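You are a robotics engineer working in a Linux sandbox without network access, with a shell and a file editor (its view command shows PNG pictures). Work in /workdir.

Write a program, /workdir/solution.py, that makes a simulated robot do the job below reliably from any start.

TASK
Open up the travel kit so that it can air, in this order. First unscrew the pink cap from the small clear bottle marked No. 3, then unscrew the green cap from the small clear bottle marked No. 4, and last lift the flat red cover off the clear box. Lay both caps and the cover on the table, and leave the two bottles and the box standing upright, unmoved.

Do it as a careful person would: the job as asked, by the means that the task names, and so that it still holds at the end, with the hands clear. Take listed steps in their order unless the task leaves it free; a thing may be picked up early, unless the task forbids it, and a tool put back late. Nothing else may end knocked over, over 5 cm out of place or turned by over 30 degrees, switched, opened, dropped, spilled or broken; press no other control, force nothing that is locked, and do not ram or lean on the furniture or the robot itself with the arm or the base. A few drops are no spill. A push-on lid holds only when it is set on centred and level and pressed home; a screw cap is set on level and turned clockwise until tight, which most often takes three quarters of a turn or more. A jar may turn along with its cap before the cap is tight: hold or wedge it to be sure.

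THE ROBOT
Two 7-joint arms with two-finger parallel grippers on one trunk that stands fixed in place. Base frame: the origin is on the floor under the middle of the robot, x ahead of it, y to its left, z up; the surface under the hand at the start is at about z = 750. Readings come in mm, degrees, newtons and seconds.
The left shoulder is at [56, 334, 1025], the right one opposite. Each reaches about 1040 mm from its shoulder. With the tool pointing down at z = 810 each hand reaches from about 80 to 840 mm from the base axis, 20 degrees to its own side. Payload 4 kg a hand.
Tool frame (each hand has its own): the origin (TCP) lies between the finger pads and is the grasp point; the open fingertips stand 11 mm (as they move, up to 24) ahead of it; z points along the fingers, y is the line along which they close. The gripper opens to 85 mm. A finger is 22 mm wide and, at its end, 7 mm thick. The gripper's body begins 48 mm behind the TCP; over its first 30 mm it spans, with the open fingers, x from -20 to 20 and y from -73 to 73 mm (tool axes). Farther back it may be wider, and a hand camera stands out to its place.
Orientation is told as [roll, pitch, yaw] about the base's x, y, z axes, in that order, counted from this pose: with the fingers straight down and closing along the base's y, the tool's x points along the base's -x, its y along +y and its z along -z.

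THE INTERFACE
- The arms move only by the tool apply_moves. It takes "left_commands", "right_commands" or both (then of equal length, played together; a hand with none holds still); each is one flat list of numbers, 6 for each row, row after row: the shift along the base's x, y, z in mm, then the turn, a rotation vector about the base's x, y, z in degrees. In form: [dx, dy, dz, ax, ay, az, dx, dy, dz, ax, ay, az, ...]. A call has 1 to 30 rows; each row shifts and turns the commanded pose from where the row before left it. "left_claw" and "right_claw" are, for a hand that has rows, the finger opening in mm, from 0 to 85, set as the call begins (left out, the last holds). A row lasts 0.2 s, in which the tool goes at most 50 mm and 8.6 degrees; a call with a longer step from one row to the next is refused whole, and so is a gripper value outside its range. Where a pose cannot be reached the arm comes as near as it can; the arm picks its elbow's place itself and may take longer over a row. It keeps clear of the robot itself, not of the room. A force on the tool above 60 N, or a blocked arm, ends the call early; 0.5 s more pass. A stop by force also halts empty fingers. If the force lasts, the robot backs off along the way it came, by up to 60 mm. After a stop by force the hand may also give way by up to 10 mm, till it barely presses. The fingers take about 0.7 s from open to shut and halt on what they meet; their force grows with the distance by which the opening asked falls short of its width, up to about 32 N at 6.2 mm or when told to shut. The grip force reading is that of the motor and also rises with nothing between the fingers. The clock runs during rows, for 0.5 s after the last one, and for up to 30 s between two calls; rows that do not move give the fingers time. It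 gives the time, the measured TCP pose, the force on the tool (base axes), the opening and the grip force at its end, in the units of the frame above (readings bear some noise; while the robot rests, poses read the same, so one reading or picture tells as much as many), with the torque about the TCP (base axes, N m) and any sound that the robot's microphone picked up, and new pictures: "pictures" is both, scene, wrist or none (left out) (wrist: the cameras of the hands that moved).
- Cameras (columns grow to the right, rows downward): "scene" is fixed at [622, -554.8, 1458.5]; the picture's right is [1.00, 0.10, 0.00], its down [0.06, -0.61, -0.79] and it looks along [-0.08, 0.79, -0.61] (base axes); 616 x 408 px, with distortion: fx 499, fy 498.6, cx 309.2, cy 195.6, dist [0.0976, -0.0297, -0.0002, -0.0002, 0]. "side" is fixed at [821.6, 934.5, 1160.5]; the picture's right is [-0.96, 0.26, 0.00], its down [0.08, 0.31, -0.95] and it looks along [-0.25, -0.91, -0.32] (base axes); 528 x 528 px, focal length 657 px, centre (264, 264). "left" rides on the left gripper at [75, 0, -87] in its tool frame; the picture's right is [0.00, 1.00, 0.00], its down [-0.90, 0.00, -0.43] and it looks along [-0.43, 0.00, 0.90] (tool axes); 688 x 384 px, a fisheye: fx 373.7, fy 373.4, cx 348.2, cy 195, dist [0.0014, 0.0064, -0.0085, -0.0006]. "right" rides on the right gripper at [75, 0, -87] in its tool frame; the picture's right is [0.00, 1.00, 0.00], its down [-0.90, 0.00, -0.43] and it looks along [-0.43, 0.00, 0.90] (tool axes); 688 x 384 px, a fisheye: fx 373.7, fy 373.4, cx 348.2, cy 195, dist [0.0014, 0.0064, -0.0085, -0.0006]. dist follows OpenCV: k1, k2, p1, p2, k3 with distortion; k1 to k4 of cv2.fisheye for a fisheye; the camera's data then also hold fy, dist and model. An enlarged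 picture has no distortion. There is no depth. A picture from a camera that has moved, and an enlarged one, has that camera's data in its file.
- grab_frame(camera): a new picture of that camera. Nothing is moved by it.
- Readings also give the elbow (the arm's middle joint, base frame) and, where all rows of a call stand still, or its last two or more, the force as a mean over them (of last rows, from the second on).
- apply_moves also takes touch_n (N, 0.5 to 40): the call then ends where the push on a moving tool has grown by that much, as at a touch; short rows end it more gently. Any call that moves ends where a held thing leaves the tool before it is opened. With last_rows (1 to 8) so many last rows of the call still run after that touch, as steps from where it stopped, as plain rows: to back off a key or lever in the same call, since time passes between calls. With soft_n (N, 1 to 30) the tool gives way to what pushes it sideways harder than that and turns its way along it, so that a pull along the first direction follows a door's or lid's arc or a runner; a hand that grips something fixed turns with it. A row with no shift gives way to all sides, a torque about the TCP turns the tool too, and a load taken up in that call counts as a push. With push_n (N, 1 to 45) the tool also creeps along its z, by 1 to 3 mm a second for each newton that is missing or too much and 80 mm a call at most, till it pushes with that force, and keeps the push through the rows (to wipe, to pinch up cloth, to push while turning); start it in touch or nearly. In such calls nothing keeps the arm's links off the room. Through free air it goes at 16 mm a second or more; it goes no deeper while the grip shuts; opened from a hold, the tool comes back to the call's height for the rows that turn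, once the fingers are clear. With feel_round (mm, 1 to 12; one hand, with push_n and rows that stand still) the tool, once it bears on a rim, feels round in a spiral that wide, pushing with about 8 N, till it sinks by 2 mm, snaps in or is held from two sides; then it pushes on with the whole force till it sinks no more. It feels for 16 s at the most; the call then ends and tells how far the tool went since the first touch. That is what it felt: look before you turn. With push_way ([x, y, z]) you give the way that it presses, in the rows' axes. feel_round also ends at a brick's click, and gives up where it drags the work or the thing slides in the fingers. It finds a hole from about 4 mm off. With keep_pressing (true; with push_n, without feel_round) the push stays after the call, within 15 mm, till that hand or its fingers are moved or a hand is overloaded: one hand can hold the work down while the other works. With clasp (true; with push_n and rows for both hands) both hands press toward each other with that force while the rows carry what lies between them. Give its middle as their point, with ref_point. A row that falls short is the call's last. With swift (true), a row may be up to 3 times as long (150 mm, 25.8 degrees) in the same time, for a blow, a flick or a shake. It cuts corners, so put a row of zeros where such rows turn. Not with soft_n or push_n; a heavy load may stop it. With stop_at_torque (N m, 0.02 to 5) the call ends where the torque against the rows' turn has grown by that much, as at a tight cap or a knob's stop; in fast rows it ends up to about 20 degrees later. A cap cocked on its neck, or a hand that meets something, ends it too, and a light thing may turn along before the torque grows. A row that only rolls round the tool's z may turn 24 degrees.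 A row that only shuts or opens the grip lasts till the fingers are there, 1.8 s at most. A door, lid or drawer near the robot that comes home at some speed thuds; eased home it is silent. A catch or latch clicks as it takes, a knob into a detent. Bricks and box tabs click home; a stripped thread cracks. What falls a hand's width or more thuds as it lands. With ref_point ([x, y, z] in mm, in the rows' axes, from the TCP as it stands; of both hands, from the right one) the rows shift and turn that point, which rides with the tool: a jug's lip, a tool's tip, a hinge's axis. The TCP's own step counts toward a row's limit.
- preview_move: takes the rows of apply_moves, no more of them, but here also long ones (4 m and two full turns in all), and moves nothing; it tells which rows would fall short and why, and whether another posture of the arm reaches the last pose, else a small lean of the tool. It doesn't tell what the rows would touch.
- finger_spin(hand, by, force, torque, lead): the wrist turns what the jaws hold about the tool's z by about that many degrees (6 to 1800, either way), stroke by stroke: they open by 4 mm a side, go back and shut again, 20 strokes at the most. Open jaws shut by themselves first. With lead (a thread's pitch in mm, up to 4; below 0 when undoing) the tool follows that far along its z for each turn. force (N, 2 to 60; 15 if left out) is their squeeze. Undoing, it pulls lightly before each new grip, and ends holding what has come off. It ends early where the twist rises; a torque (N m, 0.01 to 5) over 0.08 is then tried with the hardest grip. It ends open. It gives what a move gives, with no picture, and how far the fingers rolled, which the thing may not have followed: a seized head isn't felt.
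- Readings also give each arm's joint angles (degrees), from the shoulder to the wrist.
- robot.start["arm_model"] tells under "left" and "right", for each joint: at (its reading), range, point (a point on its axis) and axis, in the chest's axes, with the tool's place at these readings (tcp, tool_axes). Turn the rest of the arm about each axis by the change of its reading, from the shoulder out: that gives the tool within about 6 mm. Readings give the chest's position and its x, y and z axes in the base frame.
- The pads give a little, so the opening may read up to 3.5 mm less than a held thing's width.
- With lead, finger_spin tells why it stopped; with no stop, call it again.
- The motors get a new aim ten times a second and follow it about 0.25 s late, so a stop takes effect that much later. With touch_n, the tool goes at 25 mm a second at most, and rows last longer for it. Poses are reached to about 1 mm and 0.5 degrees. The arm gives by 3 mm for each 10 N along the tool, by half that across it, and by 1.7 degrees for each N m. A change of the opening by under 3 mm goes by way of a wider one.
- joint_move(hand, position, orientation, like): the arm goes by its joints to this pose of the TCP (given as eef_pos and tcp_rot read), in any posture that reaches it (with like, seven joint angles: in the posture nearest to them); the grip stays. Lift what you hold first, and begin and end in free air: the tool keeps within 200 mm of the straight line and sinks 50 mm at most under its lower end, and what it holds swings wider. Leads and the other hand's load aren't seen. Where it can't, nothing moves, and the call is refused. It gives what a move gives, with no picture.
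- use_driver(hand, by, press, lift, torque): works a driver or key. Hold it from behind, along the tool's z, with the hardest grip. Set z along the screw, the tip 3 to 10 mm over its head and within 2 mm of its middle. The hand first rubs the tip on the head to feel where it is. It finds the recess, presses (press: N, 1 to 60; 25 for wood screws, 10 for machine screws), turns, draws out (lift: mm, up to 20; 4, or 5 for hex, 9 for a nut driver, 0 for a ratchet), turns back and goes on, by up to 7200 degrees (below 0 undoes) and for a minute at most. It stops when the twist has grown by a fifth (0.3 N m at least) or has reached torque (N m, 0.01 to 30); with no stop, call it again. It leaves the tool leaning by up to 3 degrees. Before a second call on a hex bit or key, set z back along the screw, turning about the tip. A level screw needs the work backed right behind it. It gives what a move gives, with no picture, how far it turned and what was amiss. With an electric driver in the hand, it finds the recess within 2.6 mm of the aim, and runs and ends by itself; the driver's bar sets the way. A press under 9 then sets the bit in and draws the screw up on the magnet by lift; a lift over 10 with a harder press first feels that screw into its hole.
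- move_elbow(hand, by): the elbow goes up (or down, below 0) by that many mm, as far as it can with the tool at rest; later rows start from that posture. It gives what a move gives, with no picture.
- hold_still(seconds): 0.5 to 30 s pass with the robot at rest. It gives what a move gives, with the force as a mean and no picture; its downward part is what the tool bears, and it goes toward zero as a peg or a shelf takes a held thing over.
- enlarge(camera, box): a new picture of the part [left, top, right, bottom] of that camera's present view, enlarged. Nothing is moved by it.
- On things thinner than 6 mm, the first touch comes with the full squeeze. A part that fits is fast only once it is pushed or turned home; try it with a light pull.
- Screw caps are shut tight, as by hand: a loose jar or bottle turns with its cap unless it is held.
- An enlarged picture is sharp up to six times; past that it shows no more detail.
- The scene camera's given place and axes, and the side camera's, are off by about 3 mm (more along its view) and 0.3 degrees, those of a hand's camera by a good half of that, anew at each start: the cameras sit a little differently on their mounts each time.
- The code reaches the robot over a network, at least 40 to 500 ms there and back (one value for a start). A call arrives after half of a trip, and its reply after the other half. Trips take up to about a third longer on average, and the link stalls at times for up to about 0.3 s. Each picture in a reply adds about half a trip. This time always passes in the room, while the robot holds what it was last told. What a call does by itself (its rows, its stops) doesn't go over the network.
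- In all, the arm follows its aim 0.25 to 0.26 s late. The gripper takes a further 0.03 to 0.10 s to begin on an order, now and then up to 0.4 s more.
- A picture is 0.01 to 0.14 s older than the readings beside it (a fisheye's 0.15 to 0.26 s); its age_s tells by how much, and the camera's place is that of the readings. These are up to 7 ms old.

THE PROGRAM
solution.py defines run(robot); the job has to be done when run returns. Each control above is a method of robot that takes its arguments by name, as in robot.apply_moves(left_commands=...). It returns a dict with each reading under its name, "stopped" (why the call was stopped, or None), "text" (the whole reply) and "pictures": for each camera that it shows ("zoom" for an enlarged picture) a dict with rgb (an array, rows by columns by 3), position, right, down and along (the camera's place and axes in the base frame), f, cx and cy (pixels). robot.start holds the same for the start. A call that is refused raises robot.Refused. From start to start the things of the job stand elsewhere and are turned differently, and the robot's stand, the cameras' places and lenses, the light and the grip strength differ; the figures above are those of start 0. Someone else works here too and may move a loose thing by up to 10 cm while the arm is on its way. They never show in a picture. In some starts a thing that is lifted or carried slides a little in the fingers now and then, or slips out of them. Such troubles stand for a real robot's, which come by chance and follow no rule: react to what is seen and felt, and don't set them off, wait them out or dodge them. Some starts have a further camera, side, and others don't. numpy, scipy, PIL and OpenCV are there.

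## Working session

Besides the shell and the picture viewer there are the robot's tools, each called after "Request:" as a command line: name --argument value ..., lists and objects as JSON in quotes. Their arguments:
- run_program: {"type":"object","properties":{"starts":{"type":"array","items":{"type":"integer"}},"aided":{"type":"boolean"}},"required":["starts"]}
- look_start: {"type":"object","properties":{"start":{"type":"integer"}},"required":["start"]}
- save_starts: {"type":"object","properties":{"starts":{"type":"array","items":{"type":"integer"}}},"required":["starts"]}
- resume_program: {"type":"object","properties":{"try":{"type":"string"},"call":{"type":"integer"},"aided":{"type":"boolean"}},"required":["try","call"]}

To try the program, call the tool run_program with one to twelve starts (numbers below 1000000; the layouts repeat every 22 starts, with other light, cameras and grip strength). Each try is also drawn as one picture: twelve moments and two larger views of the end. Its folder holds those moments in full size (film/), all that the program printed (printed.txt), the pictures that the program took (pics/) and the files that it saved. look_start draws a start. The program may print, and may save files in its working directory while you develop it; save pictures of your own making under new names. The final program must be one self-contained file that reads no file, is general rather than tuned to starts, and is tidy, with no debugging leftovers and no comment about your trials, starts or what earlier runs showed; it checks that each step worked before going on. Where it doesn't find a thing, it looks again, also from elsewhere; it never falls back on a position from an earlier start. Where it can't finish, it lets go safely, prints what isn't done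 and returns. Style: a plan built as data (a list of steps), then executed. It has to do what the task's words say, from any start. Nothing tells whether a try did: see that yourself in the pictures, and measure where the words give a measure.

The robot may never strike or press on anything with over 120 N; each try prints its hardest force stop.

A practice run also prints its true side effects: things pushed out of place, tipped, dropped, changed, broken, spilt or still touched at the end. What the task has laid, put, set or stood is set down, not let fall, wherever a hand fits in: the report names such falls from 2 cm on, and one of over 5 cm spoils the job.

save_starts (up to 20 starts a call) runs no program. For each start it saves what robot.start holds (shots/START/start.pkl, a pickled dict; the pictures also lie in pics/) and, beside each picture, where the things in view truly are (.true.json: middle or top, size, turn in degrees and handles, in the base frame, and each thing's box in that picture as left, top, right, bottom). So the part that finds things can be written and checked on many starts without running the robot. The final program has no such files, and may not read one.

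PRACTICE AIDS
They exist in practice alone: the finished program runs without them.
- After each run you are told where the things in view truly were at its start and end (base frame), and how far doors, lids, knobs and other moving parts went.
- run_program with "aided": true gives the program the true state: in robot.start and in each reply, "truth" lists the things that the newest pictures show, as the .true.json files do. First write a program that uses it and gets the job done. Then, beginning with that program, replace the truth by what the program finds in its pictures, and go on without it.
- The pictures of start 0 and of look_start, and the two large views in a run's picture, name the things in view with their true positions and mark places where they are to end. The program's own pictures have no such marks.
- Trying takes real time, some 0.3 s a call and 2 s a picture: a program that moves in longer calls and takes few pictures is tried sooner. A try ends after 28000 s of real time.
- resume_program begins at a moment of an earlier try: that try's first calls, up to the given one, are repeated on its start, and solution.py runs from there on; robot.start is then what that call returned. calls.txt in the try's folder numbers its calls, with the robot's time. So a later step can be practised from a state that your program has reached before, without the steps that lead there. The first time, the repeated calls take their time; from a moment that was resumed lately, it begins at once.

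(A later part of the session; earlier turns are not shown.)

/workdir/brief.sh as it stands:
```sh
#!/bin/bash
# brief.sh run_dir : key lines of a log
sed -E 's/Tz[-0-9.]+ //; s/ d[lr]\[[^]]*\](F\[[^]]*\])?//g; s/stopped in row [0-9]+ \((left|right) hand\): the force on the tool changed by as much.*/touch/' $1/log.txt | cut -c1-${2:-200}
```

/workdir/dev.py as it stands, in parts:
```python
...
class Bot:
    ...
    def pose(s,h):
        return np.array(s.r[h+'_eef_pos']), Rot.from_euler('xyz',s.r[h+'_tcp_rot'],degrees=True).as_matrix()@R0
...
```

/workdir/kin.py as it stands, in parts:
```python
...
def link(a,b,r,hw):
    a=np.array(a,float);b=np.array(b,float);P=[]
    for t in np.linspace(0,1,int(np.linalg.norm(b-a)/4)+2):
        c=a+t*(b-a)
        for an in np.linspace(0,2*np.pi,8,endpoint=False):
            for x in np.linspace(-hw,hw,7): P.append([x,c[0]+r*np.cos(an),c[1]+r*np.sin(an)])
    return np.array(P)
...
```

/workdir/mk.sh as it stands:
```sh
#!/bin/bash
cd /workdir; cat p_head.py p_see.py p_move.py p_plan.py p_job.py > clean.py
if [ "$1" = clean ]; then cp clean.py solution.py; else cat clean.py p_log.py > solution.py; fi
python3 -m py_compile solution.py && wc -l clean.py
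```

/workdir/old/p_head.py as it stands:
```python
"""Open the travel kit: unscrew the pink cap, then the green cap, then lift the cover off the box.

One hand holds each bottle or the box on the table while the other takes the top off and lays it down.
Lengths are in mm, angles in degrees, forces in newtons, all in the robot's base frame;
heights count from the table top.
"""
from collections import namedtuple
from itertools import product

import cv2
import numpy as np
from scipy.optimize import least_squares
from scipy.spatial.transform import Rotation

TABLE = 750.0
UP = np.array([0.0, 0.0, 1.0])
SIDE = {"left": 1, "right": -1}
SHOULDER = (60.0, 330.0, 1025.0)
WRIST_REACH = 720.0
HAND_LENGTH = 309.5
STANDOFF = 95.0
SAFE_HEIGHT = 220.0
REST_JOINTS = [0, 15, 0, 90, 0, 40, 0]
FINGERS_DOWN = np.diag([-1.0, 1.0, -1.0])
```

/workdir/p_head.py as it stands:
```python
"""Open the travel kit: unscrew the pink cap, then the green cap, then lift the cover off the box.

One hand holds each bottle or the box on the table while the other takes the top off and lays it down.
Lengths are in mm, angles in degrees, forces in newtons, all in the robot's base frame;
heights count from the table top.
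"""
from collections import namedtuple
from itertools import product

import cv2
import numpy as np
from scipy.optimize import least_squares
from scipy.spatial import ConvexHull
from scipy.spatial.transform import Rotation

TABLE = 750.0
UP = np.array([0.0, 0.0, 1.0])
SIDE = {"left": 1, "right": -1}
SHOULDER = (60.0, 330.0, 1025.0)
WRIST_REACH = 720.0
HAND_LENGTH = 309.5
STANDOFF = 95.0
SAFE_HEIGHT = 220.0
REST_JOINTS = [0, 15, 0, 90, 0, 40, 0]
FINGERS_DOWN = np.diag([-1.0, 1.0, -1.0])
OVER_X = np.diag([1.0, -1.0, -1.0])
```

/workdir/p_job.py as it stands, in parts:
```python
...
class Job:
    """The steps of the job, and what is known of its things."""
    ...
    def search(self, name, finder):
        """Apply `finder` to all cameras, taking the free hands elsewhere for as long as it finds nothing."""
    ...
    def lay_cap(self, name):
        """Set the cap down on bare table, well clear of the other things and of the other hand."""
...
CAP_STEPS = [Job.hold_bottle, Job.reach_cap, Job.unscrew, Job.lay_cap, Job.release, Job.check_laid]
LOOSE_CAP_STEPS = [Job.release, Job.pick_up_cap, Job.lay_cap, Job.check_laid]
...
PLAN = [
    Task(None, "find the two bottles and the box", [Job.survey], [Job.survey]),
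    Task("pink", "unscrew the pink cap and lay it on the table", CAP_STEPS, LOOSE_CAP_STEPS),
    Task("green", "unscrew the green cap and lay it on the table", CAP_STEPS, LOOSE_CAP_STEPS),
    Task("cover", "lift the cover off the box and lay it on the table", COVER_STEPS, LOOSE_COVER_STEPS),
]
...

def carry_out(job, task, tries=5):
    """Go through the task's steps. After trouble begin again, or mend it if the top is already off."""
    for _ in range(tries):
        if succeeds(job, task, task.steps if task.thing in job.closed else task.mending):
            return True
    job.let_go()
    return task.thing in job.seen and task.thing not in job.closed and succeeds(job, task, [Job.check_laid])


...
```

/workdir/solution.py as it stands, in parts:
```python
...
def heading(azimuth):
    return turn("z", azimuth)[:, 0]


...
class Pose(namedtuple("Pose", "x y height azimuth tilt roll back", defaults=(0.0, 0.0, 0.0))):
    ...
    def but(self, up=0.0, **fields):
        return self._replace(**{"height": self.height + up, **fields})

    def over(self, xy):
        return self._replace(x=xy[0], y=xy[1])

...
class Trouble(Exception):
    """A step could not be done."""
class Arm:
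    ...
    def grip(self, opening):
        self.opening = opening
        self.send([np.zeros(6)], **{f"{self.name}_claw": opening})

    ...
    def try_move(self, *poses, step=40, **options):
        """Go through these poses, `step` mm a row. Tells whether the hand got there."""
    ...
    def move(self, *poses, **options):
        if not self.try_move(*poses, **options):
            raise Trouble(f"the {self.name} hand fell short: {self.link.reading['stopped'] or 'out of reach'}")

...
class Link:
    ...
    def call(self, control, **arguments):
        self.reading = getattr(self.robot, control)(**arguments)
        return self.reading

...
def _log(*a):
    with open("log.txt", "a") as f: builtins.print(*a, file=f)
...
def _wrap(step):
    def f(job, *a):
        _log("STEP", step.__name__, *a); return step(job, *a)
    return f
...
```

Request:
run_program --starts '[1,2,3,4,10,12]' --aided true

```text
start 1: the program ran to its end; ended at 165 s after 92 calls; force stops 0; side effects: none; picture: runs/022_start1/film.png
truly, at the start (base frame, mm): travel bottle middle [790.0, 151.0, 790.0], turned -90.0 degrees; travel bottle middle [730.0, -319.0, 790.0], turned -90.0 degrees; travel box middle [470.0, -99.0, 780.0], turned 0.0 degrees; lid middle [470.0, -99.0, 809.0], turned 0.0 degrees; travel bottle cap middle [790.0, 151.0, 823.0], turned -90.0 degrees; travel bottle cap middle [730.0, -319.0, 823.0], turned -90.0 degrees
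truly, at the end (base frame, mm): travel bottle middle [790.0, 151.0, 790.0], turned -90.0 degrees; travel bottle middle [730.0, -319.0, 790.0], turned -90.0 degrees; travel box middle [471.0, -100.0, 780.0], turned 0.0 degrees; travel bottle cap middle [730.0, -319.0, 823.0], turned -90.0 degrees; lid middle [495.0, -229.0, 768.0], turned 0.0 degrees; travel bottle cap middle [790.0, 151.0, 823.0], turned -90.0 degrees; microfibre cloth middle [743.0, -592.0, 753.0], its own corners [[654.0, -510.0, 753.0], [660.0, -676.0, 753.0], [827.0, -672.0, 753.0], [821.0, -506.0, 753.0]], 100% lying open; lens case cap middle [915.0, -525.0, 783.0], turned -90.0 degrees; lens case middle [915.0, -525.0, 768.0], turned -90.0 degrees
Trouble while trying to lift the cover off the box and lay it on the table: dropped on purpose.
Trouble while trying to lift the cover off the box and lay it on the table: the fingers missed the cover's rim.
Trouble while trying to lift the cover off the box and lay it on the table: the right hand fell short: stopped in row 1 (right hand): the held thing left the tool; the commanded pose is now the measured one.
Both caps and the cover lie on the table.

start 2: the program ran to its end; ended at 99 s after 61 calls; force stops 0; side effects: none; picture: runs/022_start2/film.png
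truly, at the start (base frame, mm): travel bottle middle [790.0, 159.0, 790.0], turned -90.0 degrees; travel bottle middle [730.0, -311.0, 790.0], turned -90.0 degrees; travel box middle [470.0, -91.0, 780.0], turned 0.0 degrees; lid middle [470.0, -91.0, 809.0], turned 0.0 degrees; travel bottle cap middle [730.0, -311.0, 823.0], turned -90.0 degrees
truly, at the end (base frame, mm): travel bottle middle [790.0, 159.0, 790.0], turned -90.0 degrees; travel bottle middle [730.0, -311.0, 790.0], turned -90.0 degrees; travel box middle [471.0, -90.0, 780.0], turned -1.0 degrees; travel bottle cap middle [730.0, -311.0, 823.0], turned -90.0 degrees; lid middle [496.0, -239.0, 768.0], turned 0.0 degrees; travel bottle cap middle [790.0, 159.0, 823.0], turned -90.0 degrees; microfibre cloth middle [743.0, -542.0, 753.0], its own corners [[654.0, -460.0, 753.0], [660.0, -626.0, 753.0], [827.0, -622.0, 753.0], [821.0, -456.0, 753.0]], 100% lying open; lens case cap middle [915.0, -475.0, 783.0], turned -90.0 degrees; lens case middle [915.0, -475.0, 768.0], turned -90.0 degrees
Trouble while trying to lift the cover off the box and lay it on the table: dropped on purpose.
Both caps and the cover lie on the table.

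start 3: the program ran to its end; ended at 108 s after 61 calls; force stops 0; side effects: none; picture: runs/022_start3/film.png
truly, at the start (base frame, mm): travel bottle middle [790.0, 242.0, 790.0], turned -90.0 degrees; travel bottle middle [730.0, -228.0, 790.0], turned -90.0 degrees; travel box middle [470.0, -8.0, 780.0], turned 0.0 degrees; travel bottle cap middle [730.0, -228.0, 823.0], turned -90.0 degrees; lid middle [470.0, -8.0, 809.0], turned 0.0 degrees
truly, at the end (base frame, mm): travel bottle middle [790.0, 242.0, 790.0], turned -90.0 degrees; travel bottle middle [730.0, -228.0, 790.0], turned -90.0 degrees; travel box middle [471.0, -9.0, 780.0], turned 0.0 degrees; travel bottle cap middle [730.0, -228.0, 823.0], turned -90.0 degrees; travel bottle cap middle [790.0, 242.0, 823.0], turned -90.0 degrees; lid middle [488.0, -139.0, 768.0], turned 0.0 degrees; microfibre cloth middle [743.0, -592.0, 753.0], its own corners [[654.0, -510.0, 753.0], [660.0, -676.0, 753.0], [827.0, -672.0, 753.0], [821.0, -506.0, 753.0]], 100% lying open; lens case cap middle [915.0, -525.0, 783.0], turned -90.0 degrees; lens case middle [915.0, -525.0, 768.0], turned -90.0 degrees
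Trouble while trying to lift the cover off the box and lay it on the table: dropped on purpose.
Both caps and the cover lie on the table.

start 4: the program ran to its end; ended at 124 s after 61 calls; force stops 0; side effects: none; picture: runs/022_start4/film.png
truly, at the start (base frame, mm): travel bottle middle [790.0, 355.0, 790.0], turned -90.0 degrees; travel bottle middle [730.0, -115.0, 790.0], turned -90.0 degrees; travel box middle [470.0, 105.0, 780.0], turned 0.0 degrees; lid middle [470.0, 105.0, 809.0], turned 0.0 degrees; travel bottle cap middle [790.0, 355.0, 823.0], turned -90.0 degrees; travel bottle cap middle [730.0, -115.0, 823.0], turned -90.0 degrees
truly, at the end (base frame, mm): travel bottle middle [790.0, 355.0, 790.0], turned -90.0 degrees; travel bottle middle [730.0, -115.0, 790.0], turned -90.0 degrees; travel box middle [471.0, 104.0, 780.0], turned 1.0 degrees; travel bottle cap middle [790.0, 355.0, 823.0], turned -90.0 degrees; lid middle [489.0, 233.0, 768.0], turned 0.0 degrees; travel bottle cap middle [730.0, -115.0, 823.0], turned -90.0 degrees; microfibre cloth middle [743.0, -492.0, 753.0], its own corners [[654.0, -410.0, 753.0], [660.0, -576.0, 753.0], [827.0, -572.0, 753.0], [821.0, -406.0, 753.0]], 100% lying open; lens case cap middle [915.0, -425.0, 783.0], turned -90.0 degrees; lens case middle [915.0, -425.0, 768.0], turned -90.0 degrees
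Trouble while trying to lift the cover off the box and lay it on the table: dropped on purpose.
Both caps and the cover lie on the table.

start 10: the program ran to its end; ended at 126 s after 75 calls; force stops 0; side effects: none; picture: runs/022_start10/film.png
truly, at the start (base frame, mm): travel bottle middle [840.0, 157.0, 790.0], turned -90.0 degrees; travel bottle middle [780.0, -313.0, 790.0], turned -90.0 degrees; travel box middle [520.0, -93.0, 780.0], turned 0.0 degrees; lid middle [520.0, -93.0, 809.0], turned 0.0 degrees; travel bottle cap middle [780.0, -313.0, 823.0], turned -90.0 degrees
truly, at the end (base frame, mm): travel bottle middle [840.0, 157.0, 790.0], turned -90.0 degrees; travel bottle middle [780.0, -313.0, 790.0], turned -90.0 degrees; travel box middle [520.0, -93.0, 780.0], turned 0.0 degrees; travel bottle cap middle [780.0, -313.0, 823.0], turned -90.0 degrees; lid middle [604.0, -221.0, 768.0], turned 0.0 degrees; travel bottle cap middle [840.0, 157.0, 823.0], turned -90.0 degrees; microfibre cloth middle [793.0, -492.0, 753.0], its own corners [[704.0, -410.0, 753.0], [710.0, -576.0, 753.0], [877.0, -572.0, 753.0], [871.0, -406.0, 753.0]], 100% lying open; lens case cap middle [965.0, -425.0, 783.0], turned -90.0 degrees
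Trouble while trying to lift the cover off the box and lay it on the table: dropped on purpose.
Trouble while trying to lift the cover off the box and lay it on the table: the fingers missed the cover's rim.
Both caps and the cover lie on the table.

start 12: the program ran to its end; ended at 130 s after 75 calls; force stops 0; side effects: none; picture: runs/022_start12/film.png
truly, at the start (base frame, mm): travel bottle middle [890.0, 269.0, 790.0], turned -90.0 degrees; travel bottle middle [830.0, -201.0, 790.0], turned -90.0 degrees; travel box middle [570.0, 19.0, 780.0], turned 0.0 degrees; lid middle [570.0, 19.0, 809.0], turned 0.0 degrees; travel bottle cap middle [830.0, -201.0, 823.0], turned -90.0 degrees
truly, at the end (base frame, mm): travel bottle middle [890.0, 269.0, 790.0], turned -90.0 degrees; travel bottle middle [830.0, -201.0, 790.0], turned -90.0 degrees; travel box middle [571.0, 18.0, 780.0], turned 0.0 degrees; lid middle [596.0, 148.0, 768.0], turned -1.0 degrees; travel bottle cap middle [830.0, -201.0, 823.0], turned -90.0 degrees; travel bottle cap middle [890.0, 269.0, 823.0], turned -90.0 degrees; microfibre cloth middle [843.0, -492.0, 753.0], its own corners [[754.0, -410.0, 753.0], [760.0, -576.0, 753.0], [927.0, -572.0, 753.0], [921.0, -406.0, 753.0]], 100% lying open
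Trouble while trying to lift the cover off the box and lay it on the table: dropped on purpose.
Trouble while trying to lift the cover off the box and lay it on the table: the fingers missed the cover's rim.
Both caps and the cover lie on the table.
```

```bash
cd /workdir; for n in 1 10 12 3; do echo == $n; ./brief.sh runs/022_start$n 150 | sed -n '/DROP/,$p' | sed -E 's/ q\[[^]]*\]//' | awk '/LEAN/{k=11} /check_laid/{k=2} k>0{print; k--}' | grep -v "PRINT\|STEP"; done
```

```text
== 1
    LEAN [485.4, -169.7, 44.3, -3.1, -5.3, 39.8, 0.0] [([486.0, -169.0, 793.0], 1.0, 41)]
  42 t71.7 r n18  [451, -234, 805] [-40, -4, -180] F[0.2, -0.1, 0.3] w30.1/77.6  
      TRUTH lid [485, -170, 792] y2.0 t41
  43 t76.9 r n25 {'touch_n': 2} [449, -217, 789] [-40, -4, -180] F[-0.1, -0.5, 1.4] w30.1/77.6  STOP touch
      TRUTH lid [486, -172, 793] y1.0 t50
  44 t77.8 r n1  [449, -218, 789] [-40, -4, -180] F[-0.2, -0.7, -0.3] w30.1/77.6  
      TRUTH lid [486, -171, 792] y3.0 t47
  45 t79.1 r n1 {'claw': 0} [449, -218, 789] [-40, -4, -180] F[0.5, -0.5, 0.3] w0.0/77.6  
  47 t80.7 r n1 {'claw': 40} [449, -218, 789] [-40, -4, -180] F[-0.7, 0.1, 0.9] w40.0/77.6  
    LEAN [486.8, -173.9, 40.4, 8.1, 1.2, 41.1, 0.0] [([487.0, -173.0, 789.0], 8.0, 42)]
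  56 t96.6 r n19  [460, -243, 798] [-41, 1, -173] F[0.0, 0.3, 0.6] w29.9/77.6  
  57 t101.3 r n25 {'touch_n': 2} [458, -229, 782] [-41, 1, -173] F[0.0, -0.8, 0.4] w29.9/77.6  STOP touch
  58 t103.0 r n1  [458, -230, 782] [-41, 1, -173] F[0.5, -0.5, -0.7] w29.9/77.6  
  59 t104.3 r n1 {'claw': 0} [459, -229, 782] [-41, 1, -173] F[1.0, 0.3, 0.3] w12.0/77.6  
  60 t106.0 r n5  [458, -229, 788] [-41, 1, -173] F[-0.7, 0.0, 0.1] w12.0/77.6  
      TRUTH lid [487, -174, 795] y8.0 t42
  61 t109.6 r n14  [459, -228, 865] [0, 0, -172] F[0.4, 0.2, 0.0] w0.2/77.6  
      TRUTH lid [492, -187, 788] y13.0 t40
  62 t110.5 r n7  [459, -229, 866] [0, 0, -172] F[-0.2, -0.4, -0.2] w0.2/77.6  STOP stopped in row 1 (right hand): the h
    LEAN [491.5, -187.5, 38.4, 13.6, 0.7, 39.0, 0.0] [([492.0, -187.0, 788.0], 13.0, 40)]
  73 t126.7 r n19  [471, -259, 799] [-39, 1, -167] F[0.5, 0.2, 0.1] w30.0/77.6  
  74 t131.8 r n25 {'touch_n': 2} [468, -245, 782] [-39, 1, -167] F[0.6, 0.2, -0.6] w30.0/77.6  STOP touch
  75 t132.7 r n1  [468, -245, 782] [-39, 1, -167] F[-0.5, -0.7, 0.4] w30.0/77.6  
  76 t134.0 r n1 {'claw': 0} [468, -245, 783] [-39, 1, -167] F[1.0, 0.6, 3.1] w11.8/77.6  
      TRUTH lid [493, -188, 789] y13.0 t43
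  77 t135.7 r n5  [468, -245, 788] [-39, 1, -167] F[0.2, -0.5, -0.2] w11.8/77.6  
      TRUTH lid [493, -188, 795] y13.0 t43
  78 t138.8 r n12  [468, -245, 863] [0, 0, -166] F[0.4, 0.4, -0.6] w11.8/77.6  
      TRUTH lid [494, -194, 836] y14.0 t4
    SEE 88 cover views 4 [ 497.6 -235.5] at 18.0 yaw -0.6 s 0.95 err [ 2.6 -6.5]
== 10
    LEAN [538.6, -153.1, 52.3, -17.8, -17.9, 38.3, 0.0] [([537.0, -153.0, 801.0], -6.0, 42)]
  42 t66.4 r n11  [499, -211, 820] [-40, -14, 173] F[-0.6, 1.0, -0.4] w29.7/78.0  
  43 t71.2 r n26 {'touch_n': 2} [498, -198, 804] [-40, -14, 173] F[0.4, -0.4, 0.7] w29.7/78.0  STOP touch
      TRUTH lid [538, -152, 802] y-5.0 t44
  44 t72.1 r n1  [498, -199, 805] [-40, -14, 173] F[0.0, 0.4, 0.0] w29.7/78.0  
  45 t73.3 r n1 {'claw': 0} [498, -200, 805] [-40, -14, 173] F[0.0, 0.7, 0.2] w0.2/78.0  
      TRUTH lid [539, -155, 804] y-5.0 t51
  47 t74.6 r n1 {'claw': 40} [498, -199, 805] [-40, -14, 173] F[-1.1, 0.0, 0.1] w40.0/78.0  
      TRUTH lid [540, -149, 803] y-3.0 t48
    LEAN [544.2, -169.8, 37.3, 8.4, 0.5, 38.1, 0.0] [([542.0, -170.0, 788.0], 8.0, 40)]
  56 t88.9 r n17  [518, -238, 798] [-38, 0, -172] F[0.1, -0.8, 1.5] w30.2/78.0  
  57 t93.7 r n26 {'touch_n': 2} [516, -225, 783] [-38, 0, -172] F[0.0, 0.5, -0.3] w30.2/78.0  STOP touch
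  58 t94.5 r n1  [516, -225, 783] [-38, 0, -172] F[0.7, -0.9, 1.0] w30.2/78.0  
  59 t95.7 r n1 {'claw': 0} [517, -226, 783] [-38, 0, -172] F[-0.5, 0.5, 1.1] w12.1/78.0  
      TRUTH lid [542, -171, 789] y8.0 t42
  60 t97.3 r n5  [516, -225, 789] [-38, 0, -172] F[0.0, -0.6, -0.3] w12.1/78.0  
      TRUTH lid [541, -171, 795] y8.0 t42
  61 t100.3 r n12  [516, -226, 864] [0, 0, -172] F[0.5, -0.8, -0.7] w12.1/78.0  
      TRUTH lid [543, -179, 838] y8.0 t5
    SEE 71 cover views 4 [ 608.8 -228.1] at 18.0 yaw 0.0 s 0.91 err [ 4.8 -7.1]
== 12
    LEAN [570.1, 30.1, 73.2, -0.2, -4.1, -4.2, 0.0] [([573.0, 31.0, 822.0], 0.0, 5)]
  42 t70.7 l n8  [540, 76, 869] [4, -4, 179] F[0.3, 0.0, 0.4] w30.0/77.9  
  43 t75.5 l n25 {'touch_n': 2} [538, 74, 849] [4, -4, 179] F[-0.1, 0.6, 0.3] w30.0/77.9  STOP touch
      TRUTH lid [573, 31, 822] y0.0 t8
  44 t76.4 l n1  [536, 75, 850] [4, -4, 179] F[-1.2, 0.1, 0.3] w30.0/77.9  
  45 t77.7 l n1 {'claw': 0} [536, 75, 850] [4, -4, 179] F[0.6, -1.1, -0.3] w0.0/77.9  
      TRUTH lid [577, 40, 821] y3.0 t17
  47 t79.3 l n1 {'claw': 40} [536, 75, 850] [4, -4, 179] F[-1.0, -0.3, 0.2] w39.8/77.9  
  48 t80.7 l n3  [537, 74, 890] [4, -4, 179] F[0.3, -0.3, -0.2] w39.8/77.9  
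    LEAN [573.3, 39.2, 71.3, 4.6, -7.8, -15.9, 0.0] [([577.0, 41.0, 821.0], 3.0, 17)]
  56 t93.1 l n9  [540, 92, 859] [16, -7, -178] F[-0.5, 0.6, 0.1] w30.0/77.9  
  57 t97.9 l n26 {'touch_n': 2} [538, 87, 841] [16, -7, -178] F[-0.8, 0.4, 0.6] w30.0/77.9  STOP touch
  58 t98.8 l n1  [538, 87, 842] [16, -7, -178] F[0.2, -0.2, -0.8] w30.0/77.9  
  59 t99.9 l n1 {'claw': 0} [538, 87, 842] [16, -7, -178] F[-0.4, 0.9, 0.5] w11.9/77.9  
  60 t101.6 l n5  [540, 87, 846] [16, -7, -178] F[-0.3, 0.2, -0.4] w11.9/77.9  
      TRUTH lid [578, 40, 825] y3.0 t17
  61 t103.3 l n5  [539, 87, 867] [0, 0, -175] F[-0.7, 0.7, -0.7] w11.9/77.9  
      TRUTH lid [581, 48, 838] y5.0 t0
  62 t105.9 l n9  [554, 190, 815] [0, 0, -180] F[-0.6, 0.1, -1.0] w11.9/77.9  
    SEE 71 cover views 4 [595.7 146.4] at 18.0 yaw -0.6 s 0.96 err [-0.3 -1.6]
== 3
    LEAN [487.9, -85.5, 39.0, 6.6, 0.1, 39.6, 0.0] [([486.0, -86.0, 788.0], 7.0, 41)]
  42 t70.7 r n19  [461, -152, 798] [-40, 0, -174] F[0.3, -0.5, 0.1] w30.0/77.3  
  43 t75.3 r n26 {'touch_n': 2} [459, -140, 782] [-40, 0, -174] F[-0.7, 0.2, 0.1] w30.0/77.3  STOP touch
  44 t76.1 r n1  [459, -141, 784] [-40, 0, -174] F[-0.1, -1.0, 0.2] w30.0/77.3  
  45 t77.3 r n1 {'claw': 0} [459, -141, 783] [-40, 0, -174] F[0.2, -0.8, 0.4] w11.7/77.3  
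  46 t78.9 r n5  [459, -140, 790] [-40, 0, -174] F[0.1, -0.3, -0.3] w11.7/77.3  
      TRUTH lid [486, -85, 795] y7.0 t41
  47 t82.3 r n14  [460, -140, 864] [0, 0, -173] F[0.4, -0.2, 0.4] w11.7/77.3  
      TRUTH lid [488, -94, 835] y7.0 t1
  48 t84.2 r n6  [456, -181, 814] [0, 0, -180] F[-0.7, 0.6, -0.3] w11.7/77.3  
    SEE 57 cover views 4 [ 489.8 -144.3] at 18.0 yaw 0.5 s 0.95 err [ 1.8 -5.3]
```

```bash
cd /workdir; cat > p_dropcap.py <<'P'

# ---- dev: drop a cap on purpose, once
import os, re as _re
_N = int(_re.search(r"start(\d+)", os.getcwd()).group(1))
_NAME, _PHASE = ("pink", "green")[_N % 2], (_N // 2) % 4
_done = []
def _drop(job, name):
    if _done: return Job.lay_cap(job, name)
    _done.append(1); w = job.worker; _log("DROP", name, _PHASE)
    back = heading(w.pose.azimuth)[:2]
    if _PHASE in (0, 1):
        w.move(w.pose.over(w.pose.xy + 55 * back), step=20)
        if _PHASE == 0: w.move(w.pose.but(up=-20), step=5)
        w.grip(45)
    elif _PHASE == 2:
        w.opening = 45; w.try_move(w.pose.over(w.pose.xy - 60 * back), step=20, **{w.name + "_claw": 45})
    else:
        w.grip(45)
    job.link.call("hold_still", seconds=1.0)
    raise Trouble("dropped on purpose")
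_drop.__name__ = "lay_cap"
def _sub(steps): return [_wrap(_drop) if s is Job.lay_cap else _wrap(s) for s in steps]
PLAN[:] = [PLAN[0], PLAN[1 + _N % 2]._replace(steps=_sub(CAP_STEPS), mending=_sub([Job.release, Job.check_laid] if _N >= 100 else LOOSE_CAP_STEPS))]
P
sed -i 's/def carry_out(job, task, tries=5)/def carry_out(job, task, tries=6)/' p_job.py; ./mk.sh; cat p_dropcap.py >> solution.py
```

```text
889 clean.py
```

Request:
run_program --starts '[1,2,3,4,5,6,103]' --aided true

```text
start 1: the program ran to its end; ended at 214 s after 126 calls; force stops 0; side effects: none; picture: runs/023_start1/film.png
truly, at the start (base frame, mm): travel bottle middle [790.0, 151.0, 790.0], turned -90.0 degrees; travel bottle middle [730.0, -319.0, 790.0], turned -90.0 degrees; travel box middle [470.0, -99.0, 780.0], turned 0.0 degrees; lid middle [470.0, -99.0, 809.0], turned 0.0 degrees; travel bottle cap middle [790.0, 151.0, 823.0], turned -90.0 degrees; travel bottle cap middle [730.0, -319.0, 823.0], turned -90.0 degrees
truly, at the end (base frame, mm): travel bottle middle [790.0, 151.0, 790.0], turned -90.0 degrees; travel bottle middle [727.0, -321.0, 790.0], turned -75.0 degrees; travel box middle [470.0, -99.0, 780.0], turned 0.0 degrees; travel bottle cap middle [693.0, -235.0, 761.0], turned -88.0 degrees; travel bottle cap middle [790.0, 151.0, 823.0], turned -90.0 degrees; lid middle [470.0, -99.0, 809.0], turned 0.0 degrees; microfibre cloth middle [743.0, -592.0, 753.0], its own corners [[654.0, -510.0, 753.0], [660.0, -676.0, 753.0], [827.0, -672.0, 753.0], [821.0, -506.0, 753.0]], 100% lying open; lens case cap middle [915.0, -525.0, 783.0], turned -90.0 degrees; lens case middle [915.0, -525.0, 768.0], turned -90.0 degrees
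Trouble while trying to unscrew the green cap and lay it on the table: dropped on purpose.
Trouble while trying to unscrew the green cap and lay it on the table: the cap fell back on its bottle.
Both caps and the cover lie on the table.

start 2: the program ran to its end; ended at 204 s after 136 calls; force stops 0; side effects: none; picture: runs/023_start2/film.png
truly, at the start (base frame, mm): travel bottle middle [790.0, 159.0, 790.0], turned -90.0 degrees; travel bottle middle [730.0, -311.0, 790.0], turned -90.0 degrees; travel box middle [470.0, -91.0, 780.0], turned 0.0 degrees; lid middle [470.0, -91.0, 809.0], turned 0.0 degrees; travel bottle cap middle [730.0, -311.0, 823.0], turned -90.0 degrees
truly, at the end (base frame, mm): travel bottle middle [791.0, 159.0, 790.0], turned -81.0 degrees; travel bottle middle [730.0, -311.0, 790.0], turned -90.0 degrees; travel box middle [470.0, -91.0, 780.0], turned 0.0 degrees; travel bottle cap middle [730.0, -311.0, 823.0], turned -90.0 degrees; lid middle [470.0, -91.0, 809.0], turned 0.0 degrees; travel bottle cap middle [728.0, 119.0, 761.0], turned -78.0 degrees; microfibre cloth middle [743.0, -542.0, 753.0], its own corners [[654.0, -460.0, 753.0], [660.0, -626.0, 753.0], [827.0, -622.0, 753.0], [821.0, -456.0, 753.0]], 100% lying open; lens case cap middle [915.0, -475.0, 783.0], turned -90.0 degrees; lens case middle [915.0, -475.0, 768.0], turned -90.0 degrees
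truly, parts that move: lens solution bottle flip lid turns from 0 (shut) to 150 (open) degrees: -0 at the start, -0 to -0 on the way, -0 at the end
Trouble while trying to unscrew the pink cap and lay it on the table: dropped on purpose.
Trouble while trying to unscrew the pink cap and lay it on the table: the cap fell back on its bottle.
Both caps and the cover lie on the table.

start 3: the program ran to its end; ended at 194 s after 125 calls; force stops 0; side effects: none; picture: runs/023_start3/film.png
truly, at the start (base frame, mm): travel bottle middle [790.0, 242.0, 790.0], turned -90.0 degrees; travel bottle middle [730.0, -228.0, 790.0], turned -90.0 degrees; travel box middle [470.0, -8.0, 780.0], turned 0.0 degrees; travel bottle cap middle [730.0, -228.0, 823.0], turned -90.0 degrees; lid middle [470.0, -8.0, 809.0], turned 0.0 degrees
truly, at the end (base frame, mm): travel bottle middle [790.0, 242.0, 790.0], turned -90.0 degrees; travel bottle middle [728.0, -228.0, 790.0], turned -70.0 degrees; travel box middle [470.0, -8.0, 780.0], turned 0.0 degrees; travel bottle cap middle [790.0, 242.0, 823.0], turned -90.0 degrees; travel bottle cap middle [614.0, -208.0, 761.0], turned -51.0 degrees; microfibre cloth middle [743.0, -592.0, 753.0], its own corners [[654.0, -510.0, 753.0], [660.0, -676.0, 753.0], [827.0, -672.0, 753.0], [821.0, -506.0, 753.0]], 100% lying open; lid middle [470.0, -8.0, 809.0], turned 0.0 degrees; lens case cap middle [915.0, -525.0, 783.0], turned -90.0 degrees; lens case middle [915.0, -525.0, 768.0], turned -90.0 degrees
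Trouble while trying to unscrew the green cap and lay it on the table: dropped on purpose.
Trouble while trying to unscrew the green cap and lay it on the table: the cap fell back on its bottle.
Both caps and the cover lie on the table.

start 4: the program ran to its end; ended at 266 s after 154 calls; force stops 0; side effects: none; picture: runs/023_start4/film.png
truly, at the start (base frame, mm): travel bottle middle [790.0, 355.0, 790.0], turned -90.0 degrees; travel bottle middle [730.0, -115.0, 790.0], turned -90.0 degrees; travel box middle [470.0, 105.0, 780.0], turned 0.0 degrees; lid middle [470.0, 105.0, 809.0], turned 0.0 degrees; travel bottle cap middle [790.0, 355.0, 823.0], turned -90.0 degrees; travel bottle cap middle [730.0, -115.0, 823.0], turned -90.0 degrees
truly, at the end (base frame, mm): travel bottle middle [788.0, 353.0, 790.0], turned -92.0 degrees; travel bottle middle [730.0, -115.0, 790.0], turned -90.0 degrees; travel box middle [470.0, 105.0, 780.0], turned 0.0 degrees; travel bottle cap middle [592.0, 279.0, 763.0], turned -94.0 degrees; travel bottle cap middle [730.0, -115.0, 823.0], turned -90.0 degrees; microfibre cloth middle [743.0, -492.0, 753.0], its own corners [[654.0, -410.0, 753.0], [660.0, -576.0, 753.0], [827.0, -572.0, 753.0], [821.0, -406.0, 753.0]], 100% lying open; lid middle [470.0, 105.0, 809.0], turned 0.0 degrees; lens case cap middle [915.0, -425.0, 783.0], turned -90.0 degrees; lens case middle [915.0, -425.0, 768.0], turned -90.0 degrees
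truly, parts that move: lens solution bottle flip lid turns from 0 (shut) to 150 (open) degrees: -0 at the start, -0 to -0 on the way, -0 at the end
Trouble while trying to unscrew the pink cap and lay it on the table: dropped on purpose.
Trouble while trying to unscrew the pink cap and lay it on the table: the fingers missed the cap.
Trouble while trying to unscrew the pink cap and lay it on the table: the fingers missed the cap.
Trouble while trying to unscrew the pink cap and lay it on the table: the fingers missed the cap.
Trouble while trying to unscrew the pink cap and lay it on the table: the fingers missed the cap.
Trouble while trying to unscrew the pink cap and lay it on the table: the fingers missed the cap.
Both caps and the cover lie on the table.

start 5: the program ran to its end; ended at 174 s after 100 calls; force stops 0; side effects: none; picture: runs/023_start5/film.png
truly, at the start (base frame, mm): travel bottle middle [790.0, 263.0, 790.0], turned -90.0 degrees; travel bottle middle [730.0, -207.0, 790.0], turned -90.0 degrees; travel box middle [470.0, 13.0, 780.0], turned 0.0 degrees; lid middle [470.0, 13.0, 809.0], turned 0.0 degrees; travel bottle cap middle [730.0, -207.0, 823.0], turned -90.0 degrees
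truly, at the end (base frame, mm): travel bottle middle [790.0, 263.0, 790.0], turned -90.0 degrees; travel bottle middle [730.0, -207.0, 790.0], turned -90.0 degrees; travel box middle [470.0, 13.0, 780.0], turned 0.0 degrees; travel bottle cap middle [790.0, 263.0, 823.0], turned -90.0 degrees; travel bottle cap middle [672.0, -146.0, 761.0], turned 104.0 degrees; microfibre cloth middle [743.0, -492.0, 753.0], its own corners [[654.0, -410.0, 753.0], [660.0, -576.0, 753.0], [827.0, -572.0, 753.0], [821.0, -406.0, 753.0]], 100% lying open; lens case cap middle [915.0, -425.0, 783.0], turned -90.0 degrees; lens case middle [915.0, -425.0, 768.0], turned -90.0 degrees; lid middle [470.0, 13.0, 809.0], turned 0.0 degrees
Trouble while trying to unscrew the green cap and lay it on the table: dropped on purpose.
Both caps and the cover lie on the table.

start 6: the program ran to its end; ended at 193 s after 130 calls; force stops 0; side effects: none; picture: runs/023_start6/film.png
truly, at the start (base frame, mm): travel bottle middle [790.0, 363.0, 790.0], turned -90.0 degrees; travel bottle middle [730.0, -107.0, 790.0], turned -90.0 degrees; travel box middle [470.0, 113.0, 780.0], turned 0.0 degrees; lid middle [470.0, 113.0, 809.0], turned 0.0 degrees; travel bottle cap middle [730.0, -107.0, 823.0], turned -90.0 degrees
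truly, at the end (base frame, mm): travel bottle middle [789.0, 361.0, 790.0], turned -93.0 degrees; travel bottle middle [730.0, -107.0, 790.0], turned -90.0 degrees; travel box middle [470.0, 113.0, 780.0], turned 0.0 degrees; travel bottle cap middle [675.0, 320.0, 761.0], turned -134.0 degrees; travel bottle cap middle [730.0, -107.0, 823.0], turned -90.0 degrees; lid middle [470.0, 113.0, 809.0], turned 0.0 degrees; microfibre cloth middle [743.0, -492.0, 753.0], its own corners [[654.0, -410.0, 753.0], [660.0, -576.0, 753.0], [827.0, -572.0, 753.0], [821.0, -406.0, 753.0]], 100% lying open; lens case cap middle [915.0, -425.0, 783.0], turned -90.0 degrees; lens case middle [915.0, -425.0, 768.0], turned -90.0 degrees
truly, parts that move: lens solution bottle flip lid turns from 0 (shut) to 150 (open) degrees: -0 at the start, -0 to -0 on the way, -0 at the end
Trouble while trying to unscrew the pink cap and lay it on the table: dropped on purpose.
Both caps and the cover lie on the table.

start 103: the program ran to its end; ended at 137 s after 86 calls; force stops 0; side effects: none; picture: runs/023_start103/film.png
truly, at the start (base frame, mm): travel bottle middle [840.0, 334.0, 790.0], turned -90.0 degrees; travel bottle middle [780.0, -136.0, 790.0], turned -90.0 degrees; travel box middle [520.0, 84.0, 780.0], turned 0.0 degrees; lid middle [520.0, 84.0, 809.0], turned 0.0 degrees; travel bottle cap middle [780.0, -136.0, 823.0], turned -90.0 degrees
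truly, at the end (base frame, mm): travel bottle middle [840.0, 334.0, 790.0], turned -90.0 degrees; travel bottle middle [780.0, -136.0, 790.0], turned -91.0 degrees; travel box middle [520.0, 84.0, 780.0], turned 0.0 degrees; travel bottle cap middle [840.0, 334.0, 823.0], turned -90.0 degrees; travel bottle cap middle [512.0, -167.0, 763.0], turned -171.0 degrees; lid middle [520.0, 84.0, 809.0], turned 0.0 degrees; microfibre cloth middle [793.0, -492.0, 753.0], its own corners [[704.0, -410.0, 753.0], [711.0, -576.0, 753.0], [877.0, -572.0, 753.0], [871.0, -406.0, 753.0]], 100% lying open; lens case cap middle [965.0, -425.0, 783.0], turned -90.0 degrees
Trouble while trying to unscrew the green cap and lay it on the table: dropped on purpose.
Both caps and the cover lie on the table.
```

```bash
cd /workdir; for n in 1 2 3; do echo == $n; ./brief.sh runs/023_start$n 150 | sed -E 's/ q\[[^]]*\]//' | grep -B1 "STATION\|TRUTH.*bottle \[\|DROP" | grep -v "^--\|SEE" | tail -n +2 | cut -c1-130; done; echo; ./brief.sh runs/023_start4 150 | sed -n '/pick_up_cap/,$p' | sed -E 's/ q\[[^]]*\]//' | head -30
```

```text
== 1
    STATION right 57 shift [0. 0.] (-66, -24)
    STATION right 57 shift [0. 0.] (-66, -24)
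STEP lay_cap green
DROP green 0
    STATION right 57 shift [0. 0.] (-66, -24)
    STATION right 57 shift [0. 0.] (-66, -24)
  109 t179.2 l n6  [718, -317, 838] [1, 60, 155] F[3.4, -0.9, 0.8] w26.2/32.7  
      TRUTH bottle [727, -321, 790] y-74.0 t1; bottle cap [727, -321, 827] y-54.0 t1
== 2
    STATION left -69 shift [0. 0.] (12, 54)
    STATION left -69 shift [0. 0.] (12, 54)
STEP lay_cap pink
DROP pink 1
    STATION left -69 shift [0. 0.] (12, 54)
  98 t143.8 l n1 {'claw': 0} [788, 168, 786] [0, 70, 111] F[0.6, 0.1, -0.4] w33.3/39.6  
      TRUTH bottle [791, 159, 790] y-88.0 t0
    STATION left -69 shift [0. 0.] (12, 54)
  108 t160.1 r n6  [786, 151, 836] [0, 60, -128] F[-0.7, 1.9, 0.5] w26.5/32.9  
      TRUTH bottle [792, 159, 790] y-80.0 t0
  110 t162.7 r n14 {'touch_n': 3.5} [785, 150, 840] [0, 60, -126] F[1.6, 0.1, -0.2] w26.5/32.9  STOP touch
      TRUTH bottle [792, 159, 793] y-81.0 t1; bottle cap [792, 159, 830] y-62.0 t0
  114 t166.8 l n4 {'touch_n': 2} [788, 167, 786] [1, 70, 112] F[-1.1, 0.2, 0.2] w32.9/38.0  
      TRUTH bottle [791, 159, 790] y-82.0 t1; bottle cap [791, 160, 827] y-63.0 t1
  120 t175.4 r n6  [786, 149, 836] [0, 60, -127] F[-0.7, 1.6, 0.4] w26.3/32.9  
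      TRUTH bottle [792, 158, 790] y-80.0 t0
== 3
    STATION right 63 shift [0. 0.] (-60, -18)
    STATION right 63 shift [0. 0.] (-60, -18)
STEP lay_cap green
DROP green 1
    STATION right 63 shift [0. 0.] (-60, -18)
    STATION right 63 shift [0. 0.] (-60, -18)
  108 t161.6 l n6  [720, -226, 837] [0, 60, 161] F[3.2, -1.2, 0.9] w25.6/32.5  
      TRUTH bottle [728, -229, 790] y-69.0 t0; bottle cap [728, -229, 827] y-46.0 t0

STEP pick_up_cap pink
    SEE 98 pink views 4 [590.1 276. ] at 12.0 yaw 0.0 s 0.86 err [-1.9 -3. ]
  99 t189.8 l n1 {'claw': 50} [620, 330, 1040] [0, 35, -180] F[0.5, -0.6, 0.1] w49.8/40.0  
  100 t192.2 l n6  [532, 292, 950] [1, 55, 176] F[-0.7, 0.5, 0.0] w49.8/40.0  
PRINT Trouble while trying to unscrew the pink cap and lay it on the table: the fingers missed the cap.
STEP let_go
  102 t194.1 l n1 {'claw': 40} [532, 292, 950] [1, 55, 176] F[0.7, 0.1, -0.3] w39.8/40.0  
  103 t195.2 l n1  [532, 292, 950] [1, 55, 176] F[0.5, 0.5, 0.0] w39.8/40.0  
  104 t196.3 l n1  [531, 292, 970] [1, 55, 176] F[-0.3, 0.7, 0.6] w39.8/40.0  
  105 t200.4 l n0 {'hand': 'left'} [620, 330, 1040] [0, 35, -180] F[-0.7, -0.1, -0.4] w39.8/40.0  
STEP release pink
STEP pick_up_cap pink
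    SEE 109 pink views 4 [590.4 276.2] at 12.0 yaw 0.0 s 0.84 err [-1.6 -2.8]
  110 t204.9 l n1 {'claw': 50} [620, 330, 1040] [0, 35, -180] F[-0.1, 0.6, -0.4] w49.9/40.0  
  111 t207.7 l n6  [532, 291, 949] [-1, 55, 175] F[-0.9, -0.1, 0.1] w49.9/40.0  
PRINT Trouble while trying to unscrew the pink cap and lay it on the table: the fingers missed the cap.
STEP let_go
  113 t209.6 l n1 {'claw': 40} [531, 291, 949] [-1, 55, 175] F[0.0, -0.6, -0.1] w40.0/40.0  
  114 t210.7 l n1  [531, 291, 949] [-1, 55, 175] F[-0.4, 0.6, 0.3] w40.0/40.0  
  115 t211.8 l n1  [530, 291, 971] [-1, 55, 175] F[-0.8, -0.6, -0.8] w40.0/40.0  
  116 t216.0 l n0 {'hand': 'left'} [620, 330, 1040] [0, 35, -180] F[0.2, -0.4, -0.1] w40.0/40.0  
STEP release pink
STEP pick_up_cap pink
    SEE 120 pink views 4 [589.8 275.7] at 12.0 yaw 0.0 s 0.86 err [-2.2 -3.3]
  121 t220.9 l n1 {'claw': 50} [620, 330, 1040] [0, 35, -180] F[0.2, -0.7, -0.6] w50.0/40.0  
  122 t223.4 l n6  [532, 291, 950] [0, 55, 175] F[-0.8, 0.4, 0.6] w50.0/40.0  
PRINT Trouble while trying to unscrew the pink cap and lay it on the table: the fingers missed the cap.
STEP let_go
  124 t225.3 l n1 {'claw': 40} [532, 291, 950] [0, 55, 175] F[-0.2, -0.5, 0.4] w39.9/40.0  
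  125 t226.4 l n1  [532, 291, 950] [0, 55, 175] F[-0.7, 0.0, -0.1] w39.9/40.0  
```

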